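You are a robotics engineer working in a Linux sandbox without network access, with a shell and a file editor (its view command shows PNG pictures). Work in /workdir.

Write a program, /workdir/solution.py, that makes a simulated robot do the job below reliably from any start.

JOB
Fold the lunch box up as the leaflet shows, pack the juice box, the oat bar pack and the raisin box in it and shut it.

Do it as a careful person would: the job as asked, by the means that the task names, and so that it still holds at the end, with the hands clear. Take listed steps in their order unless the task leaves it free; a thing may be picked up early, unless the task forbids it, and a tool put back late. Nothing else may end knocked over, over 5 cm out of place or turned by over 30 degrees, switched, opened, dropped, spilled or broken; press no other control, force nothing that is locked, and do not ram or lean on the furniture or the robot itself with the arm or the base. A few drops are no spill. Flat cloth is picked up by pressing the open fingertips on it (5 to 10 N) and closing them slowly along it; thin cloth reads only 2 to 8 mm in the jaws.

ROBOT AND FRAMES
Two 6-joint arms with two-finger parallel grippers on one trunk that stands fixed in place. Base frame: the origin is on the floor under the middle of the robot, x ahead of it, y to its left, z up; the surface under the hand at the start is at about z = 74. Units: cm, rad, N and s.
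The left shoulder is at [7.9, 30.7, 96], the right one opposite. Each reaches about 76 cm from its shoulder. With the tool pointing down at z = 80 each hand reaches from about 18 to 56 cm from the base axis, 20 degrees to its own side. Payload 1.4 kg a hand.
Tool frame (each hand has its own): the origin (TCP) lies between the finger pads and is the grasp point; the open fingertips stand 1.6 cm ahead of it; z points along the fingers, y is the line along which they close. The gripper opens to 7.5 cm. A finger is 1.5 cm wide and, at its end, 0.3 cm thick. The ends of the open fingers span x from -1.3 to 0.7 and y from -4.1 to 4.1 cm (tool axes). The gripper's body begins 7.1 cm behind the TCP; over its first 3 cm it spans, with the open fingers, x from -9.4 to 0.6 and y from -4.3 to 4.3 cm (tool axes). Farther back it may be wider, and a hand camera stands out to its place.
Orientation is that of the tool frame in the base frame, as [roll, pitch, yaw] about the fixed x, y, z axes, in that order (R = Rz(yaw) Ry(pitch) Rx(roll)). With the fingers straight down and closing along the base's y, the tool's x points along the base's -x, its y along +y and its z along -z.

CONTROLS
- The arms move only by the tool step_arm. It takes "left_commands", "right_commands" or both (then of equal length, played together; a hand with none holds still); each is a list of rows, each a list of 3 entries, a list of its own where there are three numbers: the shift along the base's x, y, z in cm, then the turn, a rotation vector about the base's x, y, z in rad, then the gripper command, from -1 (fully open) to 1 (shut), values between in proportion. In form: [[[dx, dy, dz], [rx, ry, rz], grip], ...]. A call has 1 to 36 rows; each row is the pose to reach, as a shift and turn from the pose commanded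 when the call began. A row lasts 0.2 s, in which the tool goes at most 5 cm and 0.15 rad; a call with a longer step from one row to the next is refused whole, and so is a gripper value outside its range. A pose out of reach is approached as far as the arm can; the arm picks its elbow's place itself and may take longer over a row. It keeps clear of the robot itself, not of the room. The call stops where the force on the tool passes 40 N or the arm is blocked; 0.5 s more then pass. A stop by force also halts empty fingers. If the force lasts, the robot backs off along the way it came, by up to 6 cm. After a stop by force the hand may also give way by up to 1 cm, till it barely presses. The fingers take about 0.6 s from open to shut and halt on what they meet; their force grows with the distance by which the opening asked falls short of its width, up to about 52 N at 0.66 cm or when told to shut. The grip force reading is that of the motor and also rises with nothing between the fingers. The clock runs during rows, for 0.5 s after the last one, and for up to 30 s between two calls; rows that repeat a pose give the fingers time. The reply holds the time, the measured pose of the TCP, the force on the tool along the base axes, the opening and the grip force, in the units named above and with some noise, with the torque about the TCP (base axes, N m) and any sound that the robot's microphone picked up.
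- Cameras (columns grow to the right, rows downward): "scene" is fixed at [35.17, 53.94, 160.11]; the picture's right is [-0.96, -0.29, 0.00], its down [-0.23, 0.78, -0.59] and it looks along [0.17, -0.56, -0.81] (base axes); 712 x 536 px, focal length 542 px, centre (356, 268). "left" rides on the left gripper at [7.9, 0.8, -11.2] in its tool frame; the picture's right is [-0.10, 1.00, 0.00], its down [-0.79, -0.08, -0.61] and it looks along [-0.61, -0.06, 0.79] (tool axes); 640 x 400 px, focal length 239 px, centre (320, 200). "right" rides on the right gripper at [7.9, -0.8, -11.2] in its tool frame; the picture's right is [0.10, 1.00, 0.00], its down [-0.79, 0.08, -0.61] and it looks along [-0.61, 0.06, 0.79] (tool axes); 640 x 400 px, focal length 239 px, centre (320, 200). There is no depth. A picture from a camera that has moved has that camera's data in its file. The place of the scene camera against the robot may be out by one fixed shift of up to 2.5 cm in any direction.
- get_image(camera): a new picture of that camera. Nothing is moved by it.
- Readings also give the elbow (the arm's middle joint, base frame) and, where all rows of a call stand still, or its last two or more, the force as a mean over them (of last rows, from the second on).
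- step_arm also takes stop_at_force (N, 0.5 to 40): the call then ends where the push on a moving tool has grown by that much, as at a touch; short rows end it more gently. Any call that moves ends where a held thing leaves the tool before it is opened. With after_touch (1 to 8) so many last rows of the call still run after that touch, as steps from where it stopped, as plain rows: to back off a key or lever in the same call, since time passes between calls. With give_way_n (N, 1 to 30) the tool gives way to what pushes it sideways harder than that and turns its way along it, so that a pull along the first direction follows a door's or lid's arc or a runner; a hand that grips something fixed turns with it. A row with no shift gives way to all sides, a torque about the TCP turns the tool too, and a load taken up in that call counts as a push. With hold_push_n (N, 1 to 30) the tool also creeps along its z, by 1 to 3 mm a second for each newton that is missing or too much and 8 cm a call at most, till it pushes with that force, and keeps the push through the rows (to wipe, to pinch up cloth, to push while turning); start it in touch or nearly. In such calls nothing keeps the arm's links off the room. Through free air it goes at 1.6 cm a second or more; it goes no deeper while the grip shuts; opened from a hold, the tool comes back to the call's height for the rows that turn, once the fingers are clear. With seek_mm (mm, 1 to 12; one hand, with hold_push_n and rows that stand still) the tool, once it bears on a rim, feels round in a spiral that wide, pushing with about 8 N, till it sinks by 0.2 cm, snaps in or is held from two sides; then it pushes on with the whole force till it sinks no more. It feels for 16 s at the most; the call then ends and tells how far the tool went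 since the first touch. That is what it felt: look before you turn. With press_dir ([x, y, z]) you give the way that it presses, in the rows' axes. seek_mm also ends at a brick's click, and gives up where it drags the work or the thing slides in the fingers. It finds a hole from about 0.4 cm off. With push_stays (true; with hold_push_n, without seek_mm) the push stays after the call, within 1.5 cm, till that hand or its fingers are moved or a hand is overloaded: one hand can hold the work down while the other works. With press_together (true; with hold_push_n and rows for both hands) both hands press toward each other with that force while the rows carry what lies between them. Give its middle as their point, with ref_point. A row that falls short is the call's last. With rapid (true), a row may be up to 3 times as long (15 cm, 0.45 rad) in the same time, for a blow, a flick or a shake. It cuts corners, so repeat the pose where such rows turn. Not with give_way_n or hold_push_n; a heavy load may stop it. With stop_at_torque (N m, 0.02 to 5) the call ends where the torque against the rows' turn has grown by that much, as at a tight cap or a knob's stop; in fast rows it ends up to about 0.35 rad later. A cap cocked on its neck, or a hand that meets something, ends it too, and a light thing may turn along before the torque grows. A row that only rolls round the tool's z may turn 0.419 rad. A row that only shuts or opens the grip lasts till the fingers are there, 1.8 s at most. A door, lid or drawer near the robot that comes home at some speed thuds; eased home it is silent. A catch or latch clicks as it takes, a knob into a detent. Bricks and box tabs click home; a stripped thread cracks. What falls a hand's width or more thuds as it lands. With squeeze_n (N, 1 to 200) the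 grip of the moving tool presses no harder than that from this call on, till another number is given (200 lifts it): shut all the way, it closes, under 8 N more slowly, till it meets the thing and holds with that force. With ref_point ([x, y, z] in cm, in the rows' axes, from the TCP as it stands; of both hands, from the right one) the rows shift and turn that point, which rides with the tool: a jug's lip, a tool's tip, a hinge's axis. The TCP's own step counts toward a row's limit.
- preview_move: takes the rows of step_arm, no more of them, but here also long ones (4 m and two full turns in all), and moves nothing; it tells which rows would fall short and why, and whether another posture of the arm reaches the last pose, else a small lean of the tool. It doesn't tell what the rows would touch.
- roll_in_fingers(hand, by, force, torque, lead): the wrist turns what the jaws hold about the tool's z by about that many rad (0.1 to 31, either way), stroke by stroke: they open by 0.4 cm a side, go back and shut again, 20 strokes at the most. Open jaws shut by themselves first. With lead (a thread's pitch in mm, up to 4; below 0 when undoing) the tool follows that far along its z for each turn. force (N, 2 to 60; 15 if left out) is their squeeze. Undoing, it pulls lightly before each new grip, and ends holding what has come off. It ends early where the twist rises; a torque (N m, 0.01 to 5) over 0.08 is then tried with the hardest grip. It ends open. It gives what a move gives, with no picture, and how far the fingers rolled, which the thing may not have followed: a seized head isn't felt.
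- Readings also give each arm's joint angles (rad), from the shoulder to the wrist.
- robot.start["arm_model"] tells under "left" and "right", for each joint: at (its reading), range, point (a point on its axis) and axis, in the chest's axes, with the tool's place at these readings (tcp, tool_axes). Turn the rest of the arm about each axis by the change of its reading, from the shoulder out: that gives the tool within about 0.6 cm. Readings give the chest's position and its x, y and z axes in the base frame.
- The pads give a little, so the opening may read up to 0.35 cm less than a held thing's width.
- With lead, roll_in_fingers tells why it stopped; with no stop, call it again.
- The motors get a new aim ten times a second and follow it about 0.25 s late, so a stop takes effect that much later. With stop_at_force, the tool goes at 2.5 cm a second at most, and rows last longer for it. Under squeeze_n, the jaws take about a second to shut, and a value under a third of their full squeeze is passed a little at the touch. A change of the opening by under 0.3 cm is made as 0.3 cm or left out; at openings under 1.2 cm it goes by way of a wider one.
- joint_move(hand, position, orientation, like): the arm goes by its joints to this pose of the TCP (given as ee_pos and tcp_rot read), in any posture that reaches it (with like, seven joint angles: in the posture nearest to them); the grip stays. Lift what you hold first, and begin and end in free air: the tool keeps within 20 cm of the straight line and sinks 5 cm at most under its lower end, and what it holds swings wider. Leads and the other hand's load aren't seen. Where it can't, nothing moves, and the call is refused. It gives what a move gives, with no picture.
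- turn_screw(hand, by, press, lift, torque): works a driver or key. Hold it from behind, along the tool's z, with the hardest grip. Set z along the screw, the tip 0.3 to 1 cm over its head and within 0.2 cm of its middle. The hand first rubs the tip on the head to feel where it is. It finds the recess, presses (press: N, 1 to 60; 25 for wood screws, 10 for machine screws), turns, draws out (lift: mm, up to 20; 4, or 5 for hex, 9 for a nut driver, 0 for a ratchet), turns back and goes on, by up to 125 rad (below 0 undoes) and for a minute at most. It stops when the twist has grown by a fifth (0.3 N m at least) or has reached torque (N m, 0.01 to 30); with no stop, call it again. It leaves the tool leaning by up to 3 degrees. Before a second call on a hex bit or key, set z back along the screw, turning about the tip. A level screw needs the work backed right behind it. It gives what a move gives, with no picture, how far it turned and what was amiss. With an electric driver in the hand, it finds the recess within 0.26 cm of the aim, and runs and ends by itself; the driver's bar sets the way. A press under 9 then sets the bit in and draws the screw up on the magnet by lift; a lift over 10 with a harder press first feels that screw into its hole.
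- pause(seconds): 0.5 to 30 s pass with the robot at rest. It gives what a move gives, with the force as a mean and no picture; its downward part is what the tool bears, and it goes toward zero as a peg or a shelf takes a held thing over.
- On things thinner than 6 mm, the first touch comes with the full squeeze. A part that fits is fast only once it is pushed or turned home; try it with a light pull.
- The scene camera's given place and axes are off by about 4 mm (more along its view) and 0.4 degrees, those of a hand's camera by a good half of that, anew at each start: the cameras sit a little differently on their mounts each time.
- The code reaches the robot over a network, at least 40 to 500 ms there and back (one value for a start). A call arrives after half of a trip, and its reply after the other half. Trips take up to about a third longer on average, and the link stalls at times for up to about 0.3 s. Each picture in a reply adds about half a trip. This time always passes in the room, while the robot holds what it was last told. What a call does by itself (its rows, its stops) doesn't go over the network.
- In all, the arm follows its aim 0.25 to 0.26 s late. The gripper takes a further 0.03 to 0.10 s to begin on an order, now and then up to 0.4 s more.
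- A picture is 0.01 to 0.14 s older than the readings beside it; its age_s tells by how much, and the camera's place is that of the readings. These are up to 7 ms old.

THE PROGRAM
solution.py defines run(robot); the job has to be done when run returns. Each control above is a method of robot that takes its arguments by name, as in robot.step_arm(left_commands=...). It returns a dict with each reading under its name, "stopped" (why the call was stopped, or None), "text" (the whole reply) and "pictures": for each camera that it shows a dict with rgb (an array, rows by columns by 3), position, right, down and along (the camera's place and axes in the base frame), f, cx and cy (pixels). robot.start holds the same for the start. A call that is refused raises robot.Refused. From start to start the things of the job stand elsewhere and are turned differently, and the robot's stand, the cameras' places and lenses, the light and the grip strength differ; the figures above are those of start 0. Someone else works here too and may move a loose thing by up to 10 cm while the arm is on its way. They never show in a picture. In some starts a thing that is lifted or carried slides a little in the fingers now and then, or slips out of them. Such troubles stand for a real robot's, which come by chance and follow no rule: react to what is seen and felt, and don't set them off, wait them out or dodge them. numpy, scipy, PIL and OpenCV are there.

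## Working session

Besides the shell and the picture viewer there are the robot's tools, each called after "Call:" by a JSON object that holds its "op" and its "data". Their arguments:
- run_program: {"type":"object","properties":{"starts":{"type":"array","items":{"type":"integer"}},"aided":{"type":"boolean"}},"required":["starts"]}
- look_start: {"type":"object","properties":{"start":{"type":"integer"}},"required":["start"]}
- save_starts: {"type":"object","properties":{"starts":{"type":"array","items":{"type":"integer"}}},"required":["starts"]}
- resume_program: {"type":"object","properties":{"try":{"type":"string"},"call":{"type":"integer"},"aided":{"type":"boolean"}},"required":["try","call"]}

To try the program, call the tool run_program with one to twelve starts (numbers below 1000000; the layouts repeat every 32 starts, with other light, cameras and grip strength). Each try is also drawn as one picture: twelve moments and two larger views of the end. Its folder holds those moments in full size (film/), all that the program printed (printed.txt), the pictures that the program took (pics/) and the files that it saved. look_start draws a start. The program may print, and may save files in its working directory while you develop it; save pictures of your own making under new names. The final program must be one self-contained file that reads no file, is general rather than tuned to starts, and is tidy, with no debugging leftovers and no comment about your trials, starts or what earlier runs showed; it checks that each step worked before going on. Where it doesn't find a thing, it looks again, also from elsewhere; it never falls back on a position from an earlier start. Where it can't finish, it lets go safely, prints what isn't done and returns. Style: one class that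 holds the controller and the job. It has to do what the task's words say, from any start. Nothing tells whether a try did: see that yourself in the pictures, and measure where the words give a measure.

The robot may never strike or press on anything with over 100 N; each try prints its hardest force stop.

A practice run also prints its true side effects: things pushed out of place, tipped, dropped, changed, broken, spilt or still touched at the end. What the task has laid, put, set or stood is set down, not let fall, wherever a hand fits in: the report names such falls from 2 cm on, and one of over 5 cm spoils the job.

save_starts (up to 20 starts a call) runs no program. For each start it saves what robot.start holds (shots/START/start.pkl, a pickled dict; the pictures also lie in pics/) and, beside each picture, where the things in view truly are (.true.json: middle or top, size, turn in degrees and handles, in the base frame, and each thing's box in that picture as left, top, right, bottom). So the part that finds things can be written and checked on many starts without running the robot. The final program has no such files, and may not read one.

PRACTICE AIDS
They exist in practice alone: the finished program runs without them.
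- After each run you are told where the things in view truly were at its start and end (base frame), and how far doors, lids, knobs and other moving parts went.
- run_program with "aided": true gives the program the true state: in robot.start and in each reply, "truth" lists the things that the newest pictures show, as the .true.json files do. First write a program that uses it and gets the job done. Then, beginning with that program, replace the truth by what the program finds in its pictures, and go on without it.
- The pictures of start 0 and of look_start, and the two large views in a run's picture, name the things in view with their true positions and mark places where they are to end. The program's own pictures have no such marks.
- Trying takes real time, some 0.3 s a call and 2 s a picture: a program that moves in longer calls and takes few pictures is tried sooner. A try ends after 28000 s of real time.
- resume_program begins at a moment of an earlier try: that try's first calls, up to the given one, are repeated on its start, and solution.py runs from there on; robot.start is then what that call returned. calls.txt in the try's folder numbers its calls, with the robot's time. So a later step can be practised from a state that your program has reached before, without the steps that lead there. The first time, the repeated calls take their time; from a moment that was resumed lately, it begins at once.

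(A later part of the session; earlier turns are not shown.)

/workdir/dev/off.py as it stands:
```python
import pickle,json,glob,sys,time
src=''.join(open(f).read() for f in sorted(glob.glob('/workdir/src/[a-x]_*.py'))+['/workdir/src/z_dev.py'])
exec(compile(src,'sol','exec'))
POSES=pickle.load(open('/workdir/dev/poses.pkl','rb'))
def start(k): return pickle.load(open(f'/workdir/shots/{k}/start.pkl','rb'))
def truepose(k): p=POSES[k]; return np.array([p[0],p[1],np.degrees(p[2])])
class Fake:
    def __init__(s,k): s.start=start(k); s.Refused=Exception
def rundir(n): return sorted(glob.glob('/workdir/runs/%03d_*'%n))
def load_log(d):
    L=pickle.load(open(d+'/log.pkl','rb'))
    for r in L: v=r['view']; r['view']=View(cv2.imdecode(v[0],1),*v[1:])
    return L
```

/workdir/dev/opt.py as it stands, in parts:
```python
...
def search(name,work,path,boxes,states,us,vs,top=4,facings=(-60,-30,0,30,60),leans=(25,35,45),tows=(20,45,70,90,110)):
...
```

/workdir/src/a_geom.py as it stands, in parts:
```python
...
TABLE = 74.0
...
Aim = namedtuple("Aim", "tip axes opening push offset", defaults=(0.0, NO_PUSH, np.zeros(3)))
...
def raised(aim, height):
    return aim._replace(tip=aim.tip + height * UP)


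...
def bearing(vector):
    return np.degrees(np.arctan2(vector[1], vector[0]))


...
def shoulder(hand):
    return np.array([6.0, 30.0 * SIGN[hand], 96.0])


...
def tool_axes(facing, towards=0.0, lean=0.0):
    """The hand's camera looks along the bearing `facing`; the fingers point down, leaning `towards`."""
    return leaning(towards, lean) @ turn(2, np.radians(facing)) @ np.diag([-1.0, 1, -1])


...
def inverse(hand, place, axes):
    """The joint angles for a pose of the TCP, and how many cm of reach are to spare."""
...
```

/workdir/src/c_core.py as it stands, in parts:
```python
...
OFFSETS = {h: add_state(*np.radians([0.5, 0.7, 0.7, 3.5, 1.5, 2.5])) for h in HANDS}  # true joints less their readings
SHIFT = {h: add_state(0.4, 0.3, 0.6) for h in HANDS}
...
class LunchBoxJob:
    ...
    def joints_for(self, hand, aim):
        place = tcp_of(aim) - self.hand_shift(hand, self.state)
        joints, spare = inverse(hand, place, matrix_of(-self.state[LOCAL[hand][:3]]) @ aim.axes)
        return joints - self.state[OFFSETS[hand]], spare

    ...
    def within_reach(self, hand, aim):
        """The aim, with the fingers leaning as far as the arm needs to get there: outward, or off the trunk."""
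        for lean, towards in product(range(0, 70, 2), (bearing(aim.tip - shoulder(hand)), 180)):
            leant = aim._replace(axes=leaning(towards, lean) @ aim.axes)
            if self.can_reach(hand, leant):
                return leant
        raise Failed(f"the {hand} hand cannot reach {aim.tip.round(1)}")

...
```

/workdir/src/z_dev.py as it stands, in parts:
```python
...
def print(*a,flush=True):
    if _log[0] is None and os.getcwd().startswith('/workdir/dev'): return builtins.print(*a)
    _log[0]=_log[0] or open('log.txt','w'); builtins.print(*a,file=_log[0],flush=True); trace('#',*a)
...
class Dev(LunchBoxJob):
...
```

```bash
cd /workdir/dev; cat > h4.py <<'E'
from off import *
np.set_printoptions(precision=2)
d='/workdir/runs/101_start402'
j=Dev(Fake(18),d+'/ck_1.pkl')
place=np.array([62,-16.3,86.4,0.9]); top=np.append(place[:2],TABLE+1.8); outward=bearing(top-shoulder('right'))
for facing in (90,0,-45,-90):
  a=j.within_reach('right',Aim(top,tool_axes(outward+facing,outward,15)))
  print(facing,np.degrees(np.arccos(-a.axes[2,2])).round(),[(j.joints_for('right',raised(a,h))[0][2].round(2),j.joints_for('right',raised(a,h))[1].round(1)) for h in (0,3,6,10)])
print(inverse('right',np.array([61.54,-16.84,81.69]),Rotation.from_euler('xyz',[-2.955,0.035,-1.325]).as_matrix()))
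print(np.degrees(j.state[OFFSETS['right']]), j.state[SHIFT['right']])
E
python3 h4.py
```

```text
90 21.0 [(np.float64(0.78), np.float64(1.9)), (np.float64(0.73), np.float64(1.5)), (np.float64(0.65), np.float64(1.0)), (np.float64(0.38), np.float64(0.1))]
0 29.0 [(np.float64(0.71), np.float64(1.4)), (np.float64(0.65), np.float64(1.1)), (np.float64(0.53), np.float64(0.5)), (np.float64(0.33), np.float64(-0.4))]
-45 27.0 [(np.float64(0.74), np.float64(1.6)), (np.float64(0.68), np.float64(1.2)), (np.float64(0.58), np.float64(0.7)), (np.float64(0.33), np.float64(-0.2))]
-90 21.0 [(np.float64(0.76), np.float64(1.7)), (np.float64(0.71), np.float64(1.4)), (np.float64(0.62), np.float64(0.9)), (np.float64(0.33), np.float64(-0.0))]
(array([ 0.3 ,  1.34,  0.34,  1.28,  1.55, -1.51]), np.float64(0.06173989473111874))
[ 0.01 -0.05 -0.2  -6.54  2.4   0.01] [-0.06  0.09  0.41]
```

```bash
cd /workdir; awk '/DROP/{p=1} p{print} /== 16/{exit}' runs/101_start64/trace.txt | cut -c1-200 | head -50; cat dev/droplib.py; cat dev/drop.py
```

```text
#   DROP raisin box -1.0 -> [-4.6 -1.1  1.2] yaw -89.0 tilt 0
# Trouble with packing the raisin box: test drop
394 1258 retreat l 2 aim [-11.9  42.8  20. ] push [0. 0. 0.] err [0.2 0.1 0.1] F [0.3, -0.3, 0.2] w 7.49
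395 1260 retreat r 3 aim [-4.6 -1.  12. ] push [0. 0. 0.] err [ 0.1 -0.1  0.1] F [0.4, -0.6, -0.4] w 6.02
396 1264 park r 19 aim [-13.  -41.2  20. ] push [0. 0. 0.] err [ 0.6 -0.3  0.2] F [-0.6, 0.6, -0.1] w 7.49
397 1269 inspect l 18 aim [-2.3  7.8 26. ] push [0. 0. 0.] err [-0.1  0.2 -0.3] F [0.0, 0.2, -0.7] w 7.49
399 1273 park l 16 aim [-11.9  42.8  20. ] push [0. 0. 0.] err [-0.2  0.  -0.3] F [-0.8, -0.8, -0.7] w 7.49
400 1278 inspect r 17 aim [-2.5 -7.7 26. ] push [0. 0. 0.] err [-0.1  0.3 -0.1] F [0.0, 0.6, 1.2] w 7.49
402 1282 park r 16 aim [-13.  -41.2  20. ] push [0. 0. 0.] err [-0.3  0.  -0.2] F [-0.3, -0.1, 0.0] w 7.49
#  decide 402 True [38.6 -0.7  0.9] (38.6 -1.0 0.0) 
403 1289 sight_at r 15 aim [ 12.1 -29.4  13. ] push [0. 0. 0.] err [-0.1  0.3  0. ] F [0.3, 0.8, 1.2] w 7.49
#  sight 404 r None (33.8 -1.8 75.2 yaw -89.0 t0)
405 1292 sight_at r 10 aim [  2.2 -22.   13. ] push [0. 0. 0.] err [-0.4  0.3 -0.1] F [0.6, 0.0, 0.3] w 7.49
#  sight 406 r [33.8 -1.1 84.   2.6] miss 0.60 (33.8 -1.8 75.2 yaw -89.0 t0)
407 1298 sight_at r 13 aim [ 0. -1. 13.] push [0. 0. 0.] err [-0.6  0.1 -0.1] F [-1.1, 0.6, 0.5] w 7.49
#  look 408 r 274/321 box [38.5 -0.6  0.8] (38.6 -1.0 0.0 t0) 
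#  sight 408 r [34.  -1.4 91.7  1. ] miss 0.11 (33.8 -1.8 75.2 yaw -89.0 t0)
409 1306 pick r 20 aim [-4.5 -0.7  8. ] push [0. 0. 0.] err [-0.5  0.3 -0.1] F [0.3, -0.6, 0.0] w 5.5
410 1308 pick r 10 aim [-4.5 -0.7  1. ] push [0. 0. 0.] err [-0.3  0.3  0.5] F [-0.9, 0.4, 4.1] w 5.47
411 1312 pick r 8 aim [-4.5 -0.7  1. ] push [0. 0. 0.] err [-0.4  0.2  0. ] F [0.1, -0.1, 0.7] w 4.06
412 1314 lay_in r 8 aim [-5.1 -0.8  9. ] push [0. 0. 0.] err [-0.5  0.  -0.2] F [-0.4, -0.2, -2.1] w 4.06
#  look 413 r 111/143 box [38.5 -0.6  0.8] (38.5 -1.0 0.0 t0) 
414 1319 lay_in r 14 aim [-5.1 -0.8  1.3] push [0. 0. 0.] err [-0.4  0.4  0.1] F [1.0, 0.1, 1.4] w 4.06
415 1321 leave_pack r 5 aim [-5.1 -0.8  1.3] push [0. 0. 0.] err [-0.7  0.2 -0.1] F [-1.2, -0.3, 0.1] w 4.83
416 1324 leave_pack r 10 aim [-5.1 -0.8 11.3] push [0. 0. 0.] err [-0.3  0.2 -0.1] F [-0.2, 1.0, -0.7] w 7.49
417 1329 sight_at r 20 aim [-0. -1. 13.] push [0. 0. 0.] err [-0.3  0.1  0. ] F [0.5, 0.1, 0.0] w 7.49
#  look 418 r 231/299 box [38.4 -0.7  0.6] (38.0 -1.1 -1.0 t0) 
#  sight 418 r [33.1 -1.5 89.5  1. ] miss 0.14 (32.6 -1.9 75.2 yaw -92.0 t0)
#   END raisin box [-5.4 -0.9  1.1] yaw -92.0 tilt 0
# == 16 shutting the lid call 418 t 1329 real 2681 cpu 208
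class Dropper(Dev):
    drops=None
    def lay_in(s):
        if not s.drops: return super().lay_in()
        pack,lean,middle=s.carrying; v=s.drops; s.drops=None; yaw=s.state[BOX[2]]
        aim=s.pack_aim((*s.at(pack.lowered[0]*.9,v)[:2],yaw+90,middle),lean,0,8.2)
        s.move({"right":[raised(s.aim["right"],8),aim]},speed=2.5,rest=2)
        s.carrying=None; s.move({"right":[aim._replace(opening=min(OPEN,s.reading["right_gripper_width"]+.6))]},rest=5,squeeze_n=200)
        s.robot.get_image(camera='right'); t=s.robot.T.get(pack.name); print('  DROP',pack.name,v,'->',s.in_box_frame(np.array(t['centre'])),'yaw',t['yaw'],'tilt',t['tilt'])
        raise Failed('test drop')
    def drop_test(s,pack,vs):
        for v in vs:
            s.drops=v; s.laid_in.discard(pack); s.mark('d%d_%s'%(PACKS.index(pack),v))
            try: s.attempt('drop '+pack.name,partial(s.stow,pack))
            except GaveUp: print('GAVE UP')
            t=s.robot.T.get(pack.name); print('  END',pack.name,s.in_box_frame(np.array(t['centre'])),'yaw',t['yaw'],'tilt',t['tilt'],'laid',pack in s.laid_in)
class Dropper(Dev):
    drops=None
    def lay_in(s):
        if not s.drops: return super().lay_in()
        pack,lean,middle=s.carrying; v=s.drops; s.drops=None; yaw=s.state[BOX[2]]
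        aim=s.pack_aim((*s.at(pack.lowered[0]*.9,v)[:2],yaw+90,middle),lean,0,8.2)
        s.move({"right":[raised(s.aim["right"],8),aim]},speed=2.5,rest=2)
        s.carrying=None; s.move({"right":[aim._replace(opening=min(OPEN,s.reading["right_gripper_width"]+.6))]},rest=5,squeeze_n=200)
        s.robot.get_image(camera='right'); t=s.robot.T.get(pack.name); print('  DROP',pack.name,v,'->',s.in_box_frame(np.array(t['centre'])),'yaw',t['yaw'],'tilt',t['tilt'])
        raise Failed('test drop')
    def drop_test(s,pack,vs):
        for v in vs:
            s.drops=v; s.laid_in.discard(pack); s.mark('d%d_%s'%(PACKS.index(pack),v))
            try: s.attempt('drop '+pack.name,partial(s.stow,pack))
            except GaveUp: print('GAVE UP')
            t=s.robot.T.get(pack.name); print('  END',pack.name,s.in_box_frame(np.array(t['centre'])),'yaw',t['yaw'],'tilt',t['tilt'],'laid',pack in s.laid_in)
    def stow(s,pack):
        if s.retries==0: s.drops=s.todo.get(pack)
        super().stow(pack)
        t=s.robot.T.get(pack.name); b=s.robot.T['lunch box']
        print('  END',pack.name,(np.array(t['centre'])-b['centre'])@turn(2,np.radians(b['yaw'])),'yaw',t['yaw'],'tilt',t['tilt'])
def run(robot):
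    Spy.limit=3300
    j=Dropper(robot); rng=np.random.default_rng(int(abs(robot.start['right_ee_pos'][0]*100)))
    j.todo={PACKS[k]:round(rng.uniform(-8.5,-1),1) for k in rng.permutation(3)[:1]}
    try: j.run()
    except Exception:
        import traceback; print(traceback.format_exc())
    finally: j.save()
```

```bash
cd /workdir; awk '/DROP/{p=1} p{print} /== 16/{exit}' runs/101_start200/trace.txt | grep -vE "^(left_|right_|chest|time|stops|right j)" | cut -c1-200 | head -70; echo; awk '/DROP/{p=1} p{print} /== 15/{exit}' runs/101_start235/log.txt | cut -c1-200
```

```text
#   DROP oat bar pack -5.9 -> [-0.9 -4.8  5.3] yaw 89.0 tilt 63
# Trouble with packing the oat bar pack: test drop
586 1824 retreat l 2 aim [-13.4  41.8  20. ] push [0. 0. 0.] err [-0.1  0.   0. ] F [-0.6, 0.6, 0.0] w 7.49
586 1824 retreat r 4 aim [-0.9 -5.9  8.9] push [0. 0. 0.] err [-0.  -0.2 -0.4] F [0.6, -0.2, 0.7] w 3.69
# Traceback (most recent call last):
  File "solution.py", line 1735, in attempt
    return step()
  File "solution.py", line 1904, in stow
    super().stow(pack)
    ~~~~~~~~~~~~^^^^^^
  File "solution.py", line 1698, in stow
    self.lay_in()
    ~~~~~~~~~~~^^
  File "solution.py", line 1895, in lay_in
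    raise Failed('test drop')
<run_path>.Failed: test drop

During handling of the above exception, another exception occurred:

Traceback (most recent call last):
  File "solution.py", line 1911, in run
    try: j.run()
         ~~~~~^^
  File "solution.py", line 1769, in run
    self.attempt(*step)
    ~~~~~~~~~~~~^^^^^^^
  File "solution.py", line 1820, in attempt
    return super().attempt(name,step,*a)
           ~~~~~~~~~~~~~~~^^^^^^^^^^^^^^
  File "solution.py", line 1738, in attempt
    self.retreat()
    ~~~~~~~~~~~~^^
  File "solution.py", line 1717, in retreat
    self.move({hand: [aim, raised(aim, max(0, TABLE + height - aim.tip[2]))]}, speed=1.5, squeeze_n=200)
    ~~~~~~~~~^^^^^^^^^^^^^^^^^^^^^^^^^^^^^^^^^^^^^^^^^^^^^^^^^^^^^^^^^^^^^^^^^^^^^^^^^^^^^^^^^^^^^^^^^^^
  File "solution.py", line 674, in move
    rows = rows[self.send(rows[:36], options) :]
                ~~~~~~~~~^^^^^^^^^^^^^^^^^^^^
  File "solution.py", line 1830, in send
    try: return super().send(rows,options)
                ~~~~~~~~~~~~^^^^^^^^^^^^^^
  File "solution.py", line 698, in send
    self.reading = self.robot.step_arm(**calls, **options)
                   ~~~~~~~~~~~~~~~~~~~^^^^^^^^^^^^^^^^^^^^
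  File "solution.py", line 1801, in call
    if time.time()-s.t0>Spy.limit: raise TimeoutError('dev limit')
                                   ^^^^^^^^^^^^^^^^^^^^^^^^^^^^^^^
TimeoutError: dev limit


  DROP oat bar pack -2.3 -> [-0.8 -1.6  4.2] yaw 91.0 tilt 39
Trouble with packing the oat bar pack: test drop
 decide 396 True [38.9 -0.2  0.5] (39.1 0.3 1.0) 
 sight 398 o [38.  -1.8 87.8  3.9] miss 0.46 (38.0 -1.8 78.2 yaw 91.0 t39)
 look 400 r 245/295 box [38.8 -0.2  0.5] (39.1 0.3 1.0 t0) L=4(0)
 sight 400 o [ 38.7  -2.8 100.5   0.9] miss 0.28 (38.0 -1.8 78.2 yaw 91.0 t39)
Trouble with packing the oat bar pack: the oat bar pack is not in the jaws
 decide 412 True [37.2 -3.3 13.4] (38.3 -3.4 14.0) 
 look 414 r 237/291 box [37.3 -3.4 13.5] (38.3 -3.4 14.0 t0) 
 sight 414 o [ 37.7  -6.1 114.9   0.9] miss 0.32 (37.6 -5.6 78.2 yaw 104.0 t38)
Trouble with packing the oat bar pack: the oat bar pack is not in the jaws
 decide 426 True [37.2 -7.9 27.6] (38.5 -7.4 28.0) 
 look 428 r 226/290 box [37.4 -7.9 27.7] (38.5 -7.4 28.0 t0) 
 sight 428 o [ 38.4 -10.4 128.5   0.9] miss 0.32 (38.3 -9.8 78.2 yaw 118.0 t38)
 look 433 r 158/176 box [38.4 -8.3 30.3] (38.9 -7.7 31.0 t0) 
 look 438 r 241/285 box [38.7 -8.1 30.3] (39.5 -7.2 31.0 t0) 
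 sight 438 o [ 37.8  -8.5 122.7   0.9] miss 0.08 (38.5 -7.8 75.1 yaw 123.0 t0)
  END oat bar pack [-1.2  0.   1. ] yaw 123.0 tilt 0
== 15 packing the raisin box call 438 t 1303 real 2650 cpu 206
```

```bash
cd /workdir; for r in 167 369 200; do echo "=== $r"; grep -vE "^(left_|right_|chest|time|stops|right j|left j|stopped in)" runs/101_start$r/trace.txt | grep -B9 -A3 -m1 "row 12 (left" | cut -c1-170; grep -E "^left_(ee|tcp|joint)" runs/101_start$r/trace.txt | tail -6; done
```

```text
=== 167
#  look 257 r 242/287 box [36.5 -0.1 -9.1] (36.5 -0.3 -9.0 t0) 
258 759 approach r 25 aim [-4.  17.   7.2] push [0. 0. 0.] err [-0.1  0.1  0.1] F [0.3, 0.9, 0.3] w 0.0
#  look 259 r 101/113 box [36.4  0.  -9.1] (36.5 -0.3 -9.0 t0) 
260 761 press r 3 aim [-4.  16.9  1.7] push [0. 0. 0.] err [-0.1  0.1 -0. ] F [0.1, 1.8, 1.2] w 0.0
261 763 press r 6 aim [-4.  16.9  0.2] push [0. 0. 0.] err [-0.2  0.1  0.1] F [-0.9, -1.7, 1.7] w 0.0
262 765 press r 4 aim [-4.  16.9  0.2] push [  3.   -0.5 -18. ] err [-0.2 -0.2 -0.3] F [-3.0, 1.2, 16.7] w 0.0
263 770 catch_edge l 21 aim [14.8 21.4  4.9] push [0. 0. 0.] err [-0.2 -0.1  0.1] F [-0.1, 0.8, -0.2] w 7.5
#  look 264 l 94/118 box [36.5  0.  -9.2] (36.5 -0.3 -9.0 t0) 
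265 773 stroke l 8 aim [14.8 21.4  0.9] push [0. 0. 0.] err [-0.  -0.1  0.1] F [-1.4, 1.1, 1.7] w 7.5
#    ! 266 {'stopped': 'stopped in row 12 (left hand): the arm was blocked (hand on something outside); the commanded pose is now the measure
266 777 stroke l 12 aim [10.4 21.3  0.3] push [0. 0. 0.] err [0. 0. 0.] F [-0.7, 0.7, 0.3] w 7.5
# Trouble with the far wing: stopped in row 12 (left hand): the arm was blocked (hand on something outside); the commanded pose is now the measured one
267 780 retreat l 9 aim [10.4 21.3 12. ] push [0. 0. 0.] err [-1.   0.3 -0.3] F [-0.3, -0.7, -0.4] w 7.5
left_ee_pos: [50.01, 18.76, 76.04]
left_tcp_rot: [-3.119, 0.026, 1.511]
left_joint angles: [0.332, 0.979, 0.0, 1.264, 0.915, 1.539, -1.299]
left_ee_pos: [49.95, 18.88, 76.05]
left_tcp_rot: [-3.114, 0.03, 1.513]
left_joint angles: [0.328, 0.979, 0.0, 1.262, 0.92, 1.536, -1.3]
=== 369
72 177 park l 14 aim [-16.7  24.2  20. ] push [0. 0. 0.] err [0.1 0.  0. ] F [-0.6, 0.1, 0.5] w 7.5
73 182 approach r 19 aim [-4.  -1.   7.2] push [0. 0. 0.] err [-0.1  0.1  0.1] F [0.7, 0.4, 1.2] w 0.0
#  look 74 r 149/177 box [ 38.   15.2 -10.4] (37.8 14.8 -10.0 t0) 
75 184 press r 3 aim [-4.  -1.   1.7] push [0. 0. 0.] err [-0.2 -0.   0.2] F [0.6, 0.2, 2.1] w 0.0
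76 185 press r 6 aim [-4.  -1.   0.2] push [0. 0. 0.] err [-0.2  0.   0.2] F [0.6, 0.3, 0.0] w 0.0
77 187 press r 4 aim [-4.  -1.   0.2] push [  2.9  -0.5 -18. ] err [-0.4 -0.2 -0.4] F [-1.4, 2.2, 16.5] w 0.0
78 191 catch_edge l 18 aim [15.8 -0.   4.9] push [0. 0. 0.] err [-0.1 -0.1  0.1] F [-1.3, 0.2, 0.0] w 7.5
#  look 79 l 122/133 box [ 38.   15.2 -10.4] (37.8 14.8 -10.0 t0) 
80 194 stroke l 8 aim [15.8 -0.   0.9] push [0. 0. 0.] err [-0.  -0.1  0.2] F [-0.6, -0.1, 0.8] w 7.5
#    ! 81 {'stopped': 'stopped in row 12 (left hand): the arm was blocked (hand on something outside); the commanded pose is now the measure
81 198 stroke l 12 aim [11.8 -0.1  0.1] push [0. 0. 0.] err [0. 0. 0.] F [-0.2, 0.4, 0.6] w 7.5
# Trouble with the far side: stopped in row 12 (left hand): the arm was blocked (hand on something outside); the commanded pose is now the measured one
82 200 retreat l 9 aim [11.8 -0.1 12. ] push [0. 0. 0.] err [-1.1  0.3 -0.3] F [2.5, -1.1, -0.6] w 7.5
left_ee_pos: [48.84, 12.2, 76.03]
left_tcp_rot: [3.068, -0.016, -1.805]
left_joint angles: [0.291, 1.018, 0.0, 1.201, 0.997, 1.552, 1.628]
left_ee_pos: [25.93, 41.7, 95.72]
left_tcp_rot: [-3.11, 0.007, 3.089]
left_joint angles: [-0.459, 0.0, 0.0, 1.916, 1.234, 1.539, -0.513]
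=== 200
#   slip 7.5 36
444 1349 stroke l 9 aim [-14.8  21.4   0.9] push [0. 0. 0.] err [ 0.1 -0.1  0.2] F [-0.1, -0.1, 0.0] w 7.49
445 1352 stroke l 12 aim [-13.5  21.4  -0.1] push [ 7.4 -1.3 -3. ] err [-0.8  0.2 -0.1] F [-9.4, 1.4, 1.6] w 7.49
446 1356 stroke l 16 aim [-10.9  21.4   4.4] push [ 1.8 -0.3 -1.2] err [1.6 0.  0.2] F [-1.5, -2.4, -0.7] w 4.79
447 1358 stroke l 4 aim [-14.8  21.4   3.3] push [0. 0. 0.] err [ 0.1 -0.1  0.4] F [2.4, 0.4, -0.6] w 7.49
#   slip 7.5 60
448 1359 catch_edge l 3 aim [-14.8  21.4   5.9] push [0. 0. 0.] err [ 0.2 -0.1  0.3] F [0.0, -0.5, -0.3] w 7.49
#  decide 449 True [ 36.9  -0.2 -10.5] (37.1 -0.4 -11.0) W-=-0(0.0)
450 1364 stroke l 10 aim [-14.8  21.4   0.9] push [0. 0. 0.] err [ 0.  -0.1  0.2] F [-0.7, 0.4, 1.3] w 7.49
#    ! 451 {'stopped': 'stopped in row 12 (left hand): the arm was blocked (hand on something outside); the commanded pose is now the measure
451 1368 stroke l 12 aim [-11.4  21.3  -0. ] push [0. 0. 0.] err [0. 0. 0.] F [-0.3, 0.0, -0.8] w 7.49
# Trouble with the near wing: stopped in row 12 (left hand): the arm was blocked (hand on something outside); the commanded pose is now the measured one
452 1371 retreat l 10 aim [-11.4  21.3  12. ] push [0. 0. 0.] err [ 0.9 -0.1  0.2] F [-0.5, 0.8, -0.9] w 7.49
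left_ee_pos: [26.14, 42.06, 95.64]
left_tcp_rot: [-3.135, 0.066, -3.13]
left_joint angles: [-0.48, -0.04, 0.0, 1.95, 1.176, 1.536, -0.468]
left_ee_pos: [29.81, 22.01, 76.0]
left_tcp_rot: [-3.058, -0.025, -1.754]
left_joint angles: [0.129, 0.293, 0.0, 2.534, 0.232, 1.543, 1.518]
```

```bash
cd /workdir; awk '/== 10/{p=1} p{print} /== 11/{exit}' runs/101_start200/log.txt | cut -c1-170; echo; awk '/== 4/{p=1} p{print} /== 8/{exit}' runs/101_start336/log.txt | cut -c1-170
```

```text
== 10 the near wing call 298 t 916 real 1675 cpu 136
 look 300 r 102/106 box [37.  -0.  -8.7] (37.3 -0.4 -9.0 t0) 
 look 305 l 70/77 box [37.  -0.1 -8.7] (37.3 -0.3 -9.0 t0) 
  slip 7.5 36
  slip 7.5 60
 decide 315 True [37.   0.  -9.3] (37.3 -0.3 -10.0) W-=0(1.0)
  slip 8.5 36
  slip 8.5 60
 decide 325 True [ 37.1   0.1 -10.2] (37.3 -0.3 -11.0) W-=0(1.3)
  slip 7 36
  slip 7 60
 decide 335 True [ 37.    0.  -10.3] (37.3 -0.3 -11.0) W-=-0(0.2)
  slip 9.5 36
  slip 9.5 60
 decide 345 True [ 37.    0.1 -10.3] (37.3 -0.3 -11.0) W-=-0(0.1)
  slip 8 36
  slip 8 60
 decide 355 True [ 36.9  -0.1 -10.4] (37.3 -0.3 -11.0) W-=-0(0.1)
Trouble with the near wing: a panel's edge could not be lifted
 decide 365 True [ 37.1  -0.  -10.3] (37.2 -0.3 -11.0) W-=0(0.1)
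 look 367 r 116/162 box [ 37.2   0.  -10.2] (37.2 -0.3 -11.0 t0) 
 look 372 l 62/67 box [ 37.1  -0.  -10.2] (37.2 -0.3 -11.0 t0) 
  slip 7.5 36
  slip 7.5 60
 decide 382 True [ 37.1  -0.  -10.3] (37.2 -0.3 -11.0) W-=-0(0.2)
  slip 8.5 36
  slip 8.5 60
 decide 392 True [ 37.   -0.1 -10.4] (37.2 -0.3 -11.0) W-=-0(0.2)
  slip 7 36
  slip 7 60
 decide 402 True [ 37.   -0.  -10.4] (37.2 -0.3 -11.0) W-=-0(0.2)
  slip 9.5 36
  slip 9.5 60
 decide 412 True [ 37.   -0.1 -10.4] (37.2 -0.3 -11.0) W-=-0(0.2)
  slip 8 36
  slip 8 60
 decide 422 True [ 37.   -0.1 -10.5] (37.1 -0.3 -11.0) W-=-0(0.2)
Trouble with the near wing: a panel's edge could not be lifted
 decide 432 True [ 37.   -0.2 -10.3] (37.1 -0.4 -11.0) W-=0(0.2)
   pin room 2.8
 look 434 r 137/146 box [ 37.   -0.1 -10.2] (37.1 -0.4 -11.0 t0) 
 look 439 l 77/80 box [ 37.   -0.1 -10.2] (37.1 -0.4 -11.0 t0) 
  slip 7.5 36
  slip 7.5 60
 decide 449 True [ 36.9  -0.2 -10.5] (37.1 -0.4 -11.0) W-=-0(0.0)
   ! 451 {'stopped': 'stopped in row 12 (left hand): the arm was blocked (hand on something outside); the commanded pose is now the measure
Trouble with the near wing: stopped in row 12 (left hand): the arm was blocked (hand on something outside); the commanded pose is now the measured one
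 decide 461 True [36.9 -0.1 -9.9] (36.9 -0.4 -11.0) W-=0(0.1)
 look 463 r 103/111 box [36.9 -0.1 -9.9] (36.9 -0.4 -11.0 t0) 
 look 468 l 72/75 box [36.9 -0.1 -9.9] (36.9 -0.4 -11.0 t0) 
  slip 7.5 36
  slip 7.5 60
 decide 478 True [ 36.8  -0.  -10.6] (36.9 -0.3 -11.0) W-=0(1.4)
  slip 8.5 36
  slip 8.5 60
 decide 488 True [ 36.8   0.  -12.1] (36.8 -0.3 -13.0) W-=0(0.9)
  slip 7 36
  slip 7 60
 decide 498 True [ 36.8  -0.  -13.8] (36.8 -0.3 -15.0) W-=30(31.1)
 look 504 l 100/110 box [ 36.6   0.1 -13.8] (36.8 -0.3 -15.0 t0) W-=91
== 11 the flap call 507 t 1543 real 2882 cpu 226

== 4 an ear call 124 t 391 real 684 cpu 53
 look 126 l 81/105 box [ 42.1  15.6 -13. ] (41.8 15.5 -13.0 t0) Eb-=-10(-14) Eb+=-8(-0)
 look 132 l 96/116 box [ 41.   15.9 -14.4] (40.7 15.6 -14.0 t0) Eb-=-10(-14) Eb+=-7(-0)
 look 133 r 242/304 box [ 41.   15.8 -14.2] (40.7 15.6 -14.0 t0) Eb-=-15
 look 136 r 140/184 box [ 41.   15.7 -14.1] (40.7 15.6 -14.0 t0) Eb+=-6(-0)
 look 141 l 187/253 box [ 41.   15.7 -14.2] (40.7 15.5 -14.0 t0) Eb+=-6(-0)
 look 146 l 124/176 box [ 40.9  15.6 -14.4] (40.7 15.5 -14.0 t1) Ef+=90 Eb+=-5(-0)
== 5 an ear call 149 t 464 real 824 cpu 66
 look 151 r 171/207 box [ 40.9  15.6 -14.2] (40.7 15.5 -14.0 t0) 
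 look 156 l 89/215 BAD [ 40.9  15.6 -14.2] (40.5 15.5 -14.0 t10) Eb+=-5(-0)
 look 157 r 12/91 BAD [ 40.9  15.6 -14.2] (40.5 15.5 -14.0 t10) Eb+=-5(-0)
 look 158 s 83/309 BAD [ 40.9  15.6 -14.2] (40.5 15.5 -14.0 t10) Eb+=-5(-0)
Trouble with an ear: the box was lost from sight
 decide 168 True [ 41.1  15.4 -14.2] (40.7 15.5 -14.0) Eb+=3(-0.4)
 look 170 r 181/199 box [ 41.   15.5 -14.3] (40.7 15.5 -14.0 t0) 
 look 175 l 137/223 box [ 40.8  15.5 -14.2] (40.7 15.5 -14.0 t0) 
 look 180 l 183/206 box [ 40.6  15.6 -13.3] (40.4 15.7 -13.0 t0) Eb+=90
== 6 an ear call 183 t 589 real 1086 cpu 98
 look 185 r 215/266 box [ 40.6  15.6 -13.2] (40.4 15.7 -13.0 t0) 
 look 190 l 111/148 box [ 40.6  15.6 -13.3] (40.4 15.7 -13.0 t0) 
 look 195 l 246/284 box [ 40.4  15.6 -12.8] (40.1 15.7 -12.0 t0) S-=92
== 7 an ear call 198 t 640 real 1183 cpu 107
 look 200 r 177/205 box [ 40.3  15.7 -12.8] (40.1 15.7 -12.0 t0) 
 look 205 l 36/124 BAD [ 40.3  15.7 -12.8] (39.9 15.7 -13.0 t11) 
 look 206 r 23/122 BAD [ 40.3  15.7 -12.8] (39.9 15.7 -13.0 t11) 
 look 207 s 123/237 BAD [ 40.3  15.7 -12.8] (39.9 15.7 -13.0 t11) 
Trouble with an ear: the box was lost from sight
 decide 217 True [ 40.4  15.9 -12.7] (40.1 15.7 -12.0) Eb-=-13(-13.8)
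 look 219 r 171/200 box [ 40.3  15.8 -12.8] (40.1 15.7 -12.0 t0) 
 look 224 l 131/161 box [ 40.2  15.8 -12.8] (40.1 15.7 -12.0 t0) 
 look 229 l 304/329 box [ 40.1  15.9 -12.1] (39.9 15.8 -12.0 t0) S-=93(91) Eb-=93
== 8 the front wall call 232 t 758 real 1399 cpu 138
```

```bash
cd /workdir; for r in 200 132 167 436; do echo "=== $r"; awk '/== 10/{p=1} p{print} /== 11/{exit}' runs/101_start$r/trace.txt | grep -E "stroke|press r . aim.*-18|slip|decide" | head -$([ $r = 200 ] && echo 26 || echo 11) | cut -c1-150; done
```

```text
=== 200
303 932 press r 4 aim [ 4.1 17.   0.2] push [ -3.    0.5 -18. ] err [-0.7  0.4 -0.3] F [2.2, 0.1, 12.9] w 0.0
306 940 stroke l 8 aim [-14.8  21.4   0.9] push [0. 0. 0.] err [-0.1 -0.2 -0.2] F [-0.1, 0.2, 2.1] w 7.45
307 943 stroke l 12 aim [-13.5  21.4  -0.1] push [ 7.4 -1.1 -3. ] err [-0.2  0.1 -0.2] F [-10.0, 1.6, 3.7] w 7.49
308 948 stroke l 19 aim [-12.5  21.4   3. ] push [ 6.  -0.9 -4.4] err [ 5.3 -0.5  0.4] F [-2.1, -0.5, -1.1] w 7.45
309 949 stroke l 4 aim [-14.8  21.4   3.3] push [0. 0. 0.] err [-0.1 -0.2 -0.1] F [1.7, 0.3, -1.9] w 7.45
#   slip 7.5 36
310 952 stroke l 9 aim [-14.8  21.4   0.9] push [0. 0. 0.] err [-0.2 -0.2 -0.2] F [0.2, 0.1, 1.1] w 7.45
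311 955 stroke l 12 aim [-13.5  21.4  -0.1] push [ 7.4 -1.1 -3. ] err [-0.2  0.1 -0.3] F [-8.0, 1.2, 4.6] w 7.49
312 959 stroke l 16 aim [-10.9  21.4   4.4] push [ 1.9 -0.3 -1.2] err [ 1.4  0.2 -0.3] F [-3.0, -0.7, 1.1] w 4.79
313 961 stroke l 4 aim [-14.8  21.4   3.3] push [0. 0. 0.] err [-0.  -0.2 -0.1] F [2.2, 0.3, -0.4] w 7.49
#   slip 7.5 60
#  decide 315 True [37.   0.  -9.3] (37.3 -0.3 -10.0) W-=0(1.0)
316 967 stroke l 10 aim [-14.8  21.4   0.9] push [0. 0. 0.] err [-0.   0.  -0.2] F [0.1, -0.1, 0.9] w 7.49
317 970 stroke l 12 aim [-13.5  21.4  -0.1] push [ 8.4 -1.4 -3. ] err [-0.5  0.3 -0.3] F [-12.9, 1.9, 0.0] w 7.49
318 975 stroke l 19 aim [-12.5  21.4   3. ] push [ 6.8 -1.1 -5. ] err [ 6.  -0.6  0.6] F [-2.0, 1.3, 0.8] w 7.49
319 976 stroke l 4 aim [-14.8  21.4   3.3] push [0. 0. 0.] err [-0.  -0.1 -0.4] F [1.9, -2.1, -0.4] w 7.49
#   slip 8.5 36
320 979 stroke l 9 aim [-14.8  21.4   0.9] push [0. 0. 0.] err [ 0.   0.  -0.1] F [0.0, -1.2, -0.1] w 7.49
321 982 stroke l 12 aim [-13.5  21.4  -0.1] push [ 8.4 -1.4 -3. ] err [-0.5  0.3 -0.3] F [-11.6, 1.8, 1.4] w 7.49
322 986 stroke l 16 aim [-10.9  21.4   4.4] push [ 2.3 -0.4 -2.1] err [ 1.8  0.3 -0.4] F [-2.0, -0.4, 0.3] w 4.79
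323 988 stroke l 4 aim [-14.8  21.4   3.3] push [0. 0. 0.] err [ 0.2 -0.1 -0.1] F [2.1, -0.2, -0.5] w 7.49
#   slip 8.5 60
#  decide 325 True [ 37.1   0.1 -10.2] (37.3 -0.3 -11.0) W-=0(1.3)
326 994 stroke l 10 aim [-14.8  21.4   0.9] push [0. 0. 0.] err [-0.1 -0.  -0.2] F [-0.1, 0.4, 0.0] w 7.49
327 997 stroke l 11 aim [-13.5  21.4  -0.1] push [ 6.9 -1.2 -3. ] err [-1.   0.3 -0.2] F [-8.2, 2.9, 4.1] w 7.49
328 1002 stroke l 19 aim [-12.5  21.4   3. ] push [ 5.6 -1.  -4.1] err [ 4.9 -0.4  0.4] F [-0.3, -0.2, -0.4] w 7.49
=== 132
278 848 press r 4 aim [ 4.1 17.   0.2] push [ -3.    0.5 -18. ] err [-0.4 -0.2 -0.3] F [2.4, 0.3, 14.5] w 0.0
281 856 stroke l 8 aim [-14.8  21.4   0.9] push [0. 0. 0.] err [-0.1 -0.1 -0.1] F [0.3, 0.3, 0.4] w 7.49
282 859 stroke l 12 aim [-13.5  21.4  -0.1] push [ 7.4 -1.1 -3. ] err [0.2 0.1 0.1] F [-9.5, 2.5, 6.1] w 7.49
283 864 stroke l 19 aim [-12.5  21.4   3. ] push [ 6.  -0.9 -4.4] err [-0.1  0.2 -0.5] F [-6.5, 2.5, 0.0] w 7.49
284 866 stroke l 4 aim [-14.8  21.4   3.3] push [0. 0. 0.] err [-0.1 -0.1 -0.2] F [1.7, -0.2, -0.5] w 7.49
285 868 stroke l 9 aim [-14.8  21.4   0.9] push [0. 0. 0.] err [-0.1 -0.1 -0. ] F [-0.8, 0.3, 0.8] w 7.49
286 871 stroke l 12 aim [-13.5  21.4  -0.1] push [ 7.4 -1.1 -3. ] err [-0.6  0.2  0.1] F [-7.8, 2.0, 7.4] w 7.49
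287 876 stroke l 16 aim [-10.9  21.4   4.4] push [ 1.9 -0.3 -1.2] err [ 0.7  0.1 -0.1] F [-0.9, -0.6, -0.8] w 4.78
288 877 stroke l 4 aim [-14.8  21.4   3.3] push [0. 0. 0.] err [-0. -0.  0.] F [2.2, 0.9, 0.0] w 7.46
#   slip 7.5 60
#  decide 290 True [ 36.8   0.1 -10. ] (37.0 0.5 -10.0) W-=29(29.6)
=== 167
326 988 press r 4 aim [ 4.  16.8  0.2] push [ -3.    0.4 -18. ] err [-0.3 -0.2 -0.2] F [0.2, -2.6, 13.7] w 0.0
329 996 stroke l 8 aim [-14.8  21.4   0.9] push [0. 0. 0.] err [ 0.  0. -0.] F [1.0, 0.0, -0.1] w 7.5
330 1000 stroke l 12 aim [-13.5  21.4  -0.1] push [ 7.4 -1.  -3. ] err [ 0.2  0.2 -0.1] F [-7.1, 1.2, -0.6] w 7.5
331 1004 stroke l 19 aim [-12.5  21.4   3. ] push [ 6.  -0.8 -4.4] err [ 0.2  0.4 -0.3] F [-4.9, 0.9, 0.7] w 7.5
332 1006 stroke l 4 aim [-14.8  21.4   3.3] push [0. 0. 0.] err [-0.2  0.2  0. ] F [3.4, 0.2, -1.0] w 7.5
#   slip 7.5 36
333 1008 stroke l 9 aim [-14.8  21.4   0.9] push [0. 0. 0.] err [-0.1  0.1 -0.1] F [-1.7, 0.5, 1.2] w 7.5
334 1011 stroke l 12 aim [-13.5  21.4  -0.1] push [ 7.4 -1.  -3. ] err [ 0.6  0.1 -0.1] F [-6.7, 2.1, 0.9] w 7.5
335 1016 stroke l 16 aim [-10.9  21.4   4.4] push [ 1.9 -0.2 -1.2] err [ 0.7  0.2 -0.1] F [-1.9, 0.6, 1.1] w 4.74
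336 1017 stroke l 4 aim [-14.8  21.4   3.3] push [0. 0. 0.] err [0.2 0.1 0.1] F [2.3, 1.3, -0.8] w 7.5
#   slip 7.5 60
=== 436
272 780 press r 4 aim [ 4.1 16.8  0.2] push [ -3.    0.4 -18. ] err [-0.5  0.2 -0.5] F [1.5, -0.1, 10.7] w 0.0
275 788 stroke l 8 aim [-14.8  21.4   0.9] push [0. 0. 0.] err [ 0.   0.1 -0.1] F [0.3, -0.8, 1.2] w 7.5
276 791 stroke l 12 aim [-13.5  21.4  -0.1] push [ 7.4 -1.1 -3. ] err [ 0.4  0.3 -0.2] F [-10.5, 3.0, 2.1] w 7.5
277 795 stroke l 19 aim [-12.5  21.4   3. ] push [ 6.  -0.9 -4.4] err [ 0.6  0.4 -0.3] F [-6.1, 1.9, 0.7] w 7.5
278 797 stroke l 4 aim [-14.8  21.4   3.3] push [0. 0. 0.] err [-0.1  0.  -0. ] F [2.1, -0.6, -0.7] w 7.5
#   slip 7.5 36
279 799 stroke l 9 aim [-14.8  21.4   0.9] push [0. 0. 0.] err [-0.1  0.1  0. ] F [0.3, -0.8, 0.7] w 7.5
280 802 stroke l 12 aim [-13.5  21.4  -0.1] push [ 7.4 -1.1 -3. ] err [ 1.   0.2 -0.2] F [-6.2, 1.8, 1.2] w 7.5
281 806 stroke l 16 aim [-10.9  21.4   4.4] push [ 1.9 -0.3 -1.2] err [ 0.9  0.3 -0.2] F [1.2, -1.9, -1.0] w 4.83
282 807 stroke l 4 aim [-14.8  21.4   3.3] push [0. 0. 0.] err [ 0.   0.1 -0. ] F [1.1, 0.5, -0.9] w 7.5
#   slip 7.5 60
```

```bash
cd /workdir; cat > dev/h5.py <<'E'
import glob,re,collections
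for d in sorted(glob.glob('/workdir/runs/101_start*')+glob.glob('/workdir/runs/096_start*')+glob.glob('/workdir/runs/09[0-3]_start*')):
    step=None; out=collections.OrderedDict()
    for l in open(d+'/log.txt'):
        m=re.match(r'== (\d+) ',l)
        if m: step=int(m.group(1)); continue
        if step in(2,3,8,9,10,11):
            o=out.setdefault(step,'')
            if 'slip' in l and re.search(r'slip \S+ (60|78)',l): out[step]+='s'
            elif 'slip' in l: out[step]+=','
            elif l.startswith(' decide'): out[step]+='|'
            elif l.startswith('Trouble'): out[step]+='T'
    print(d[14:],' '.join('%d:%s'%kv for kv in out.items()))
E
python3 dev/h5.py
```

```text
090_start1 2: 3: 8: 9: 10: 11:
090_start19 2: 3:
090_start22 2: 3: 8: 9: 10: 11:
090_start28 
090_start30 2: 3:
090_start9 2: 3: 8:
091_start19 2:| 3:| 8:|T|T|T|T|T
091_start28 2:| 3:| 8:|||||T|T|T|T|T
091_start29 2:| 3:| 8:| 9:| 10:| 11:|
091_start30 2:| 3:| 8:|T| 9:| 10:T|T|T|T|T
091_start6 2:| 3:| 8:| 9:| 10:| 11:|
091_start9 2:| 3:| 8:|||||T||| 9:| 10:| 11:|
092_start28 
093_start28 
096_start106 2:s| 3:s| 8:,| 9:s| 10:T|,s| 11:s|
096_start142 2:s| 3:,s|,s| 8:| 9:s| 10:,s| 11:s|
096_start177 2:T|s| 3:,s| 8:| 9:s| 10:,s| 11:s|
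096_start211 2:s| 3:,s| 8:| 9:s| 10:,s| 11:s|
096_start247 2:,s| 3:,s| 8:| 9:s| 10:,s| 11:s|
096_start281 2:s| 3:,s| 8:| 9:s| 10:,s| 11:s|
096_start318 2:s| 3:,s| 8:,| 9:s| 10:s| 11:s|
096_start32 2:T|s| 3:s|
096_start351 2:s| 3:,s| 8:| 9:s| 10:,s| 11:s|
096_start357 2:s| 3:s| 8:| 9:s| 10:s| 11:s|
096_start396 2:s| 3:s| 8:| 9:s| 10:s| 11:s|
096_start67 2:,s| 3:,s|,s| 8:| 9:s| 10:,s| 11:s|
101_start132 2:s| 3:,s| 8:| 9:s| 10:s| 11:s|
101_start167 2:s| 3:s| 8:| 9:T|T|s| 10:,s| 11:s|
101_start200 2:s| 3:,s| 8:,| 9:s| 10:,s|,s|,s|,s|,s|T|,s|,s|,s|,s|,s|T|,s|T|,s|,s|,s| 11:s|
101_start235 2:s| 3:,s| 8:| 9:s| 10:,s| 11:s|
101_start269 2:s| 3:,s| 8:| 9:s| 10:s| 11:s|
101_start303 2:s| 3:,s| 8:| 9:s| 10:,s| 11:s|
101_start336 2:s| 3:,s| 8:| 9:s| 10:,s| 11:s|
101_start369 2:T|T|s| 3:,s| 8:| 9:s| 10:,s| 11:s|
101_start402 2:T|T|T|s| 3:,s|
101_start436 2:s| 3:,s| 8:| 9:s| 10:,s| 11:s|
101_start64 2:T|s| 3:,s| 8:,| 9:s| 10:,s| 11:,s|
101_start98 2:s| 3:,s| 8:| 9:s| 10:,s| 11:s|
```

```bash
cd /workdir/dev; cat showfit.py | head -30; cat > h6.py <<'E'
from off import *
ims=[]
for run,n in (('101_start200',305),('101_start200',449),('101_start167',264),('101_start369',79)):
    L=pickle.load(open(f'/workdir/runs/{run}/log.pkl','rb')); r=[r for r in L if r['n']==n][0]
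    ims.append(cv2.imdecode(r['view'][0],1))
cv2.imwrite('v.png',np.vstack([np.hstack(ims[:2]),np.hstack(ims[2:])])[...,::-1])
E
python3 h6.py; grep -h "^ edge" ../runs/101_start{200,167,369}/log.txt | cut -c1-90
```

```text
from off import *
# showfit run n... : draws the logged fits
d=rundir(int(sys.argv[1]))[int(os.environ.get('K',0))] if sys.argv[1].isdigit() else '/workdir/runs/'+sys.argv[1]
L=[r for r in load_log(d) if str(r['n']) in sys.argv[2:]]
ims=[]
for r in L:
    im=r['view'].rgb[...,::-1].copy()
    if r['dbg']:
        for p,m,e in zip(*r['dbg']): cv2.circle(im,(int(p[0]*4),int(p[1]*4)),5,(0,255,0) if m else (0,0,255) if e else (255,255,0),-1,cv2.LINE_AA,2)
    cv2.putText(im,'%d %s'%(r['n'],r['camera']),(4,16),0,.55,(0,255,255),1,cv2.LINE_AA)
    ims.append(cv2.resize(im,(640,400)))
if len(ims)>1 and len(ims)%2: ims.append(ims[0]*0)
cv2.imwrite('v.png',np.vstack([np.hstack(ims[i:i+2]) for i in range(0,len(ims),2)]))
 edge 26.5 end -46.0 foot [89. 89. 89. 89. 89. 71. 70. 68. 66. 65.] {'j': (array([ 62., -1
 edge 26.5 end -60.0 foot [89. 89. 75. 74. 74. 73. 73. 89. 89. 89.] {'j': (array([ 62.,  -
 edge 27.5 end -56.0 foot [89. 89. 75. 75. 76. 77. 77. 78. 89. 89.] {'j': (array([ 42., -1
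```

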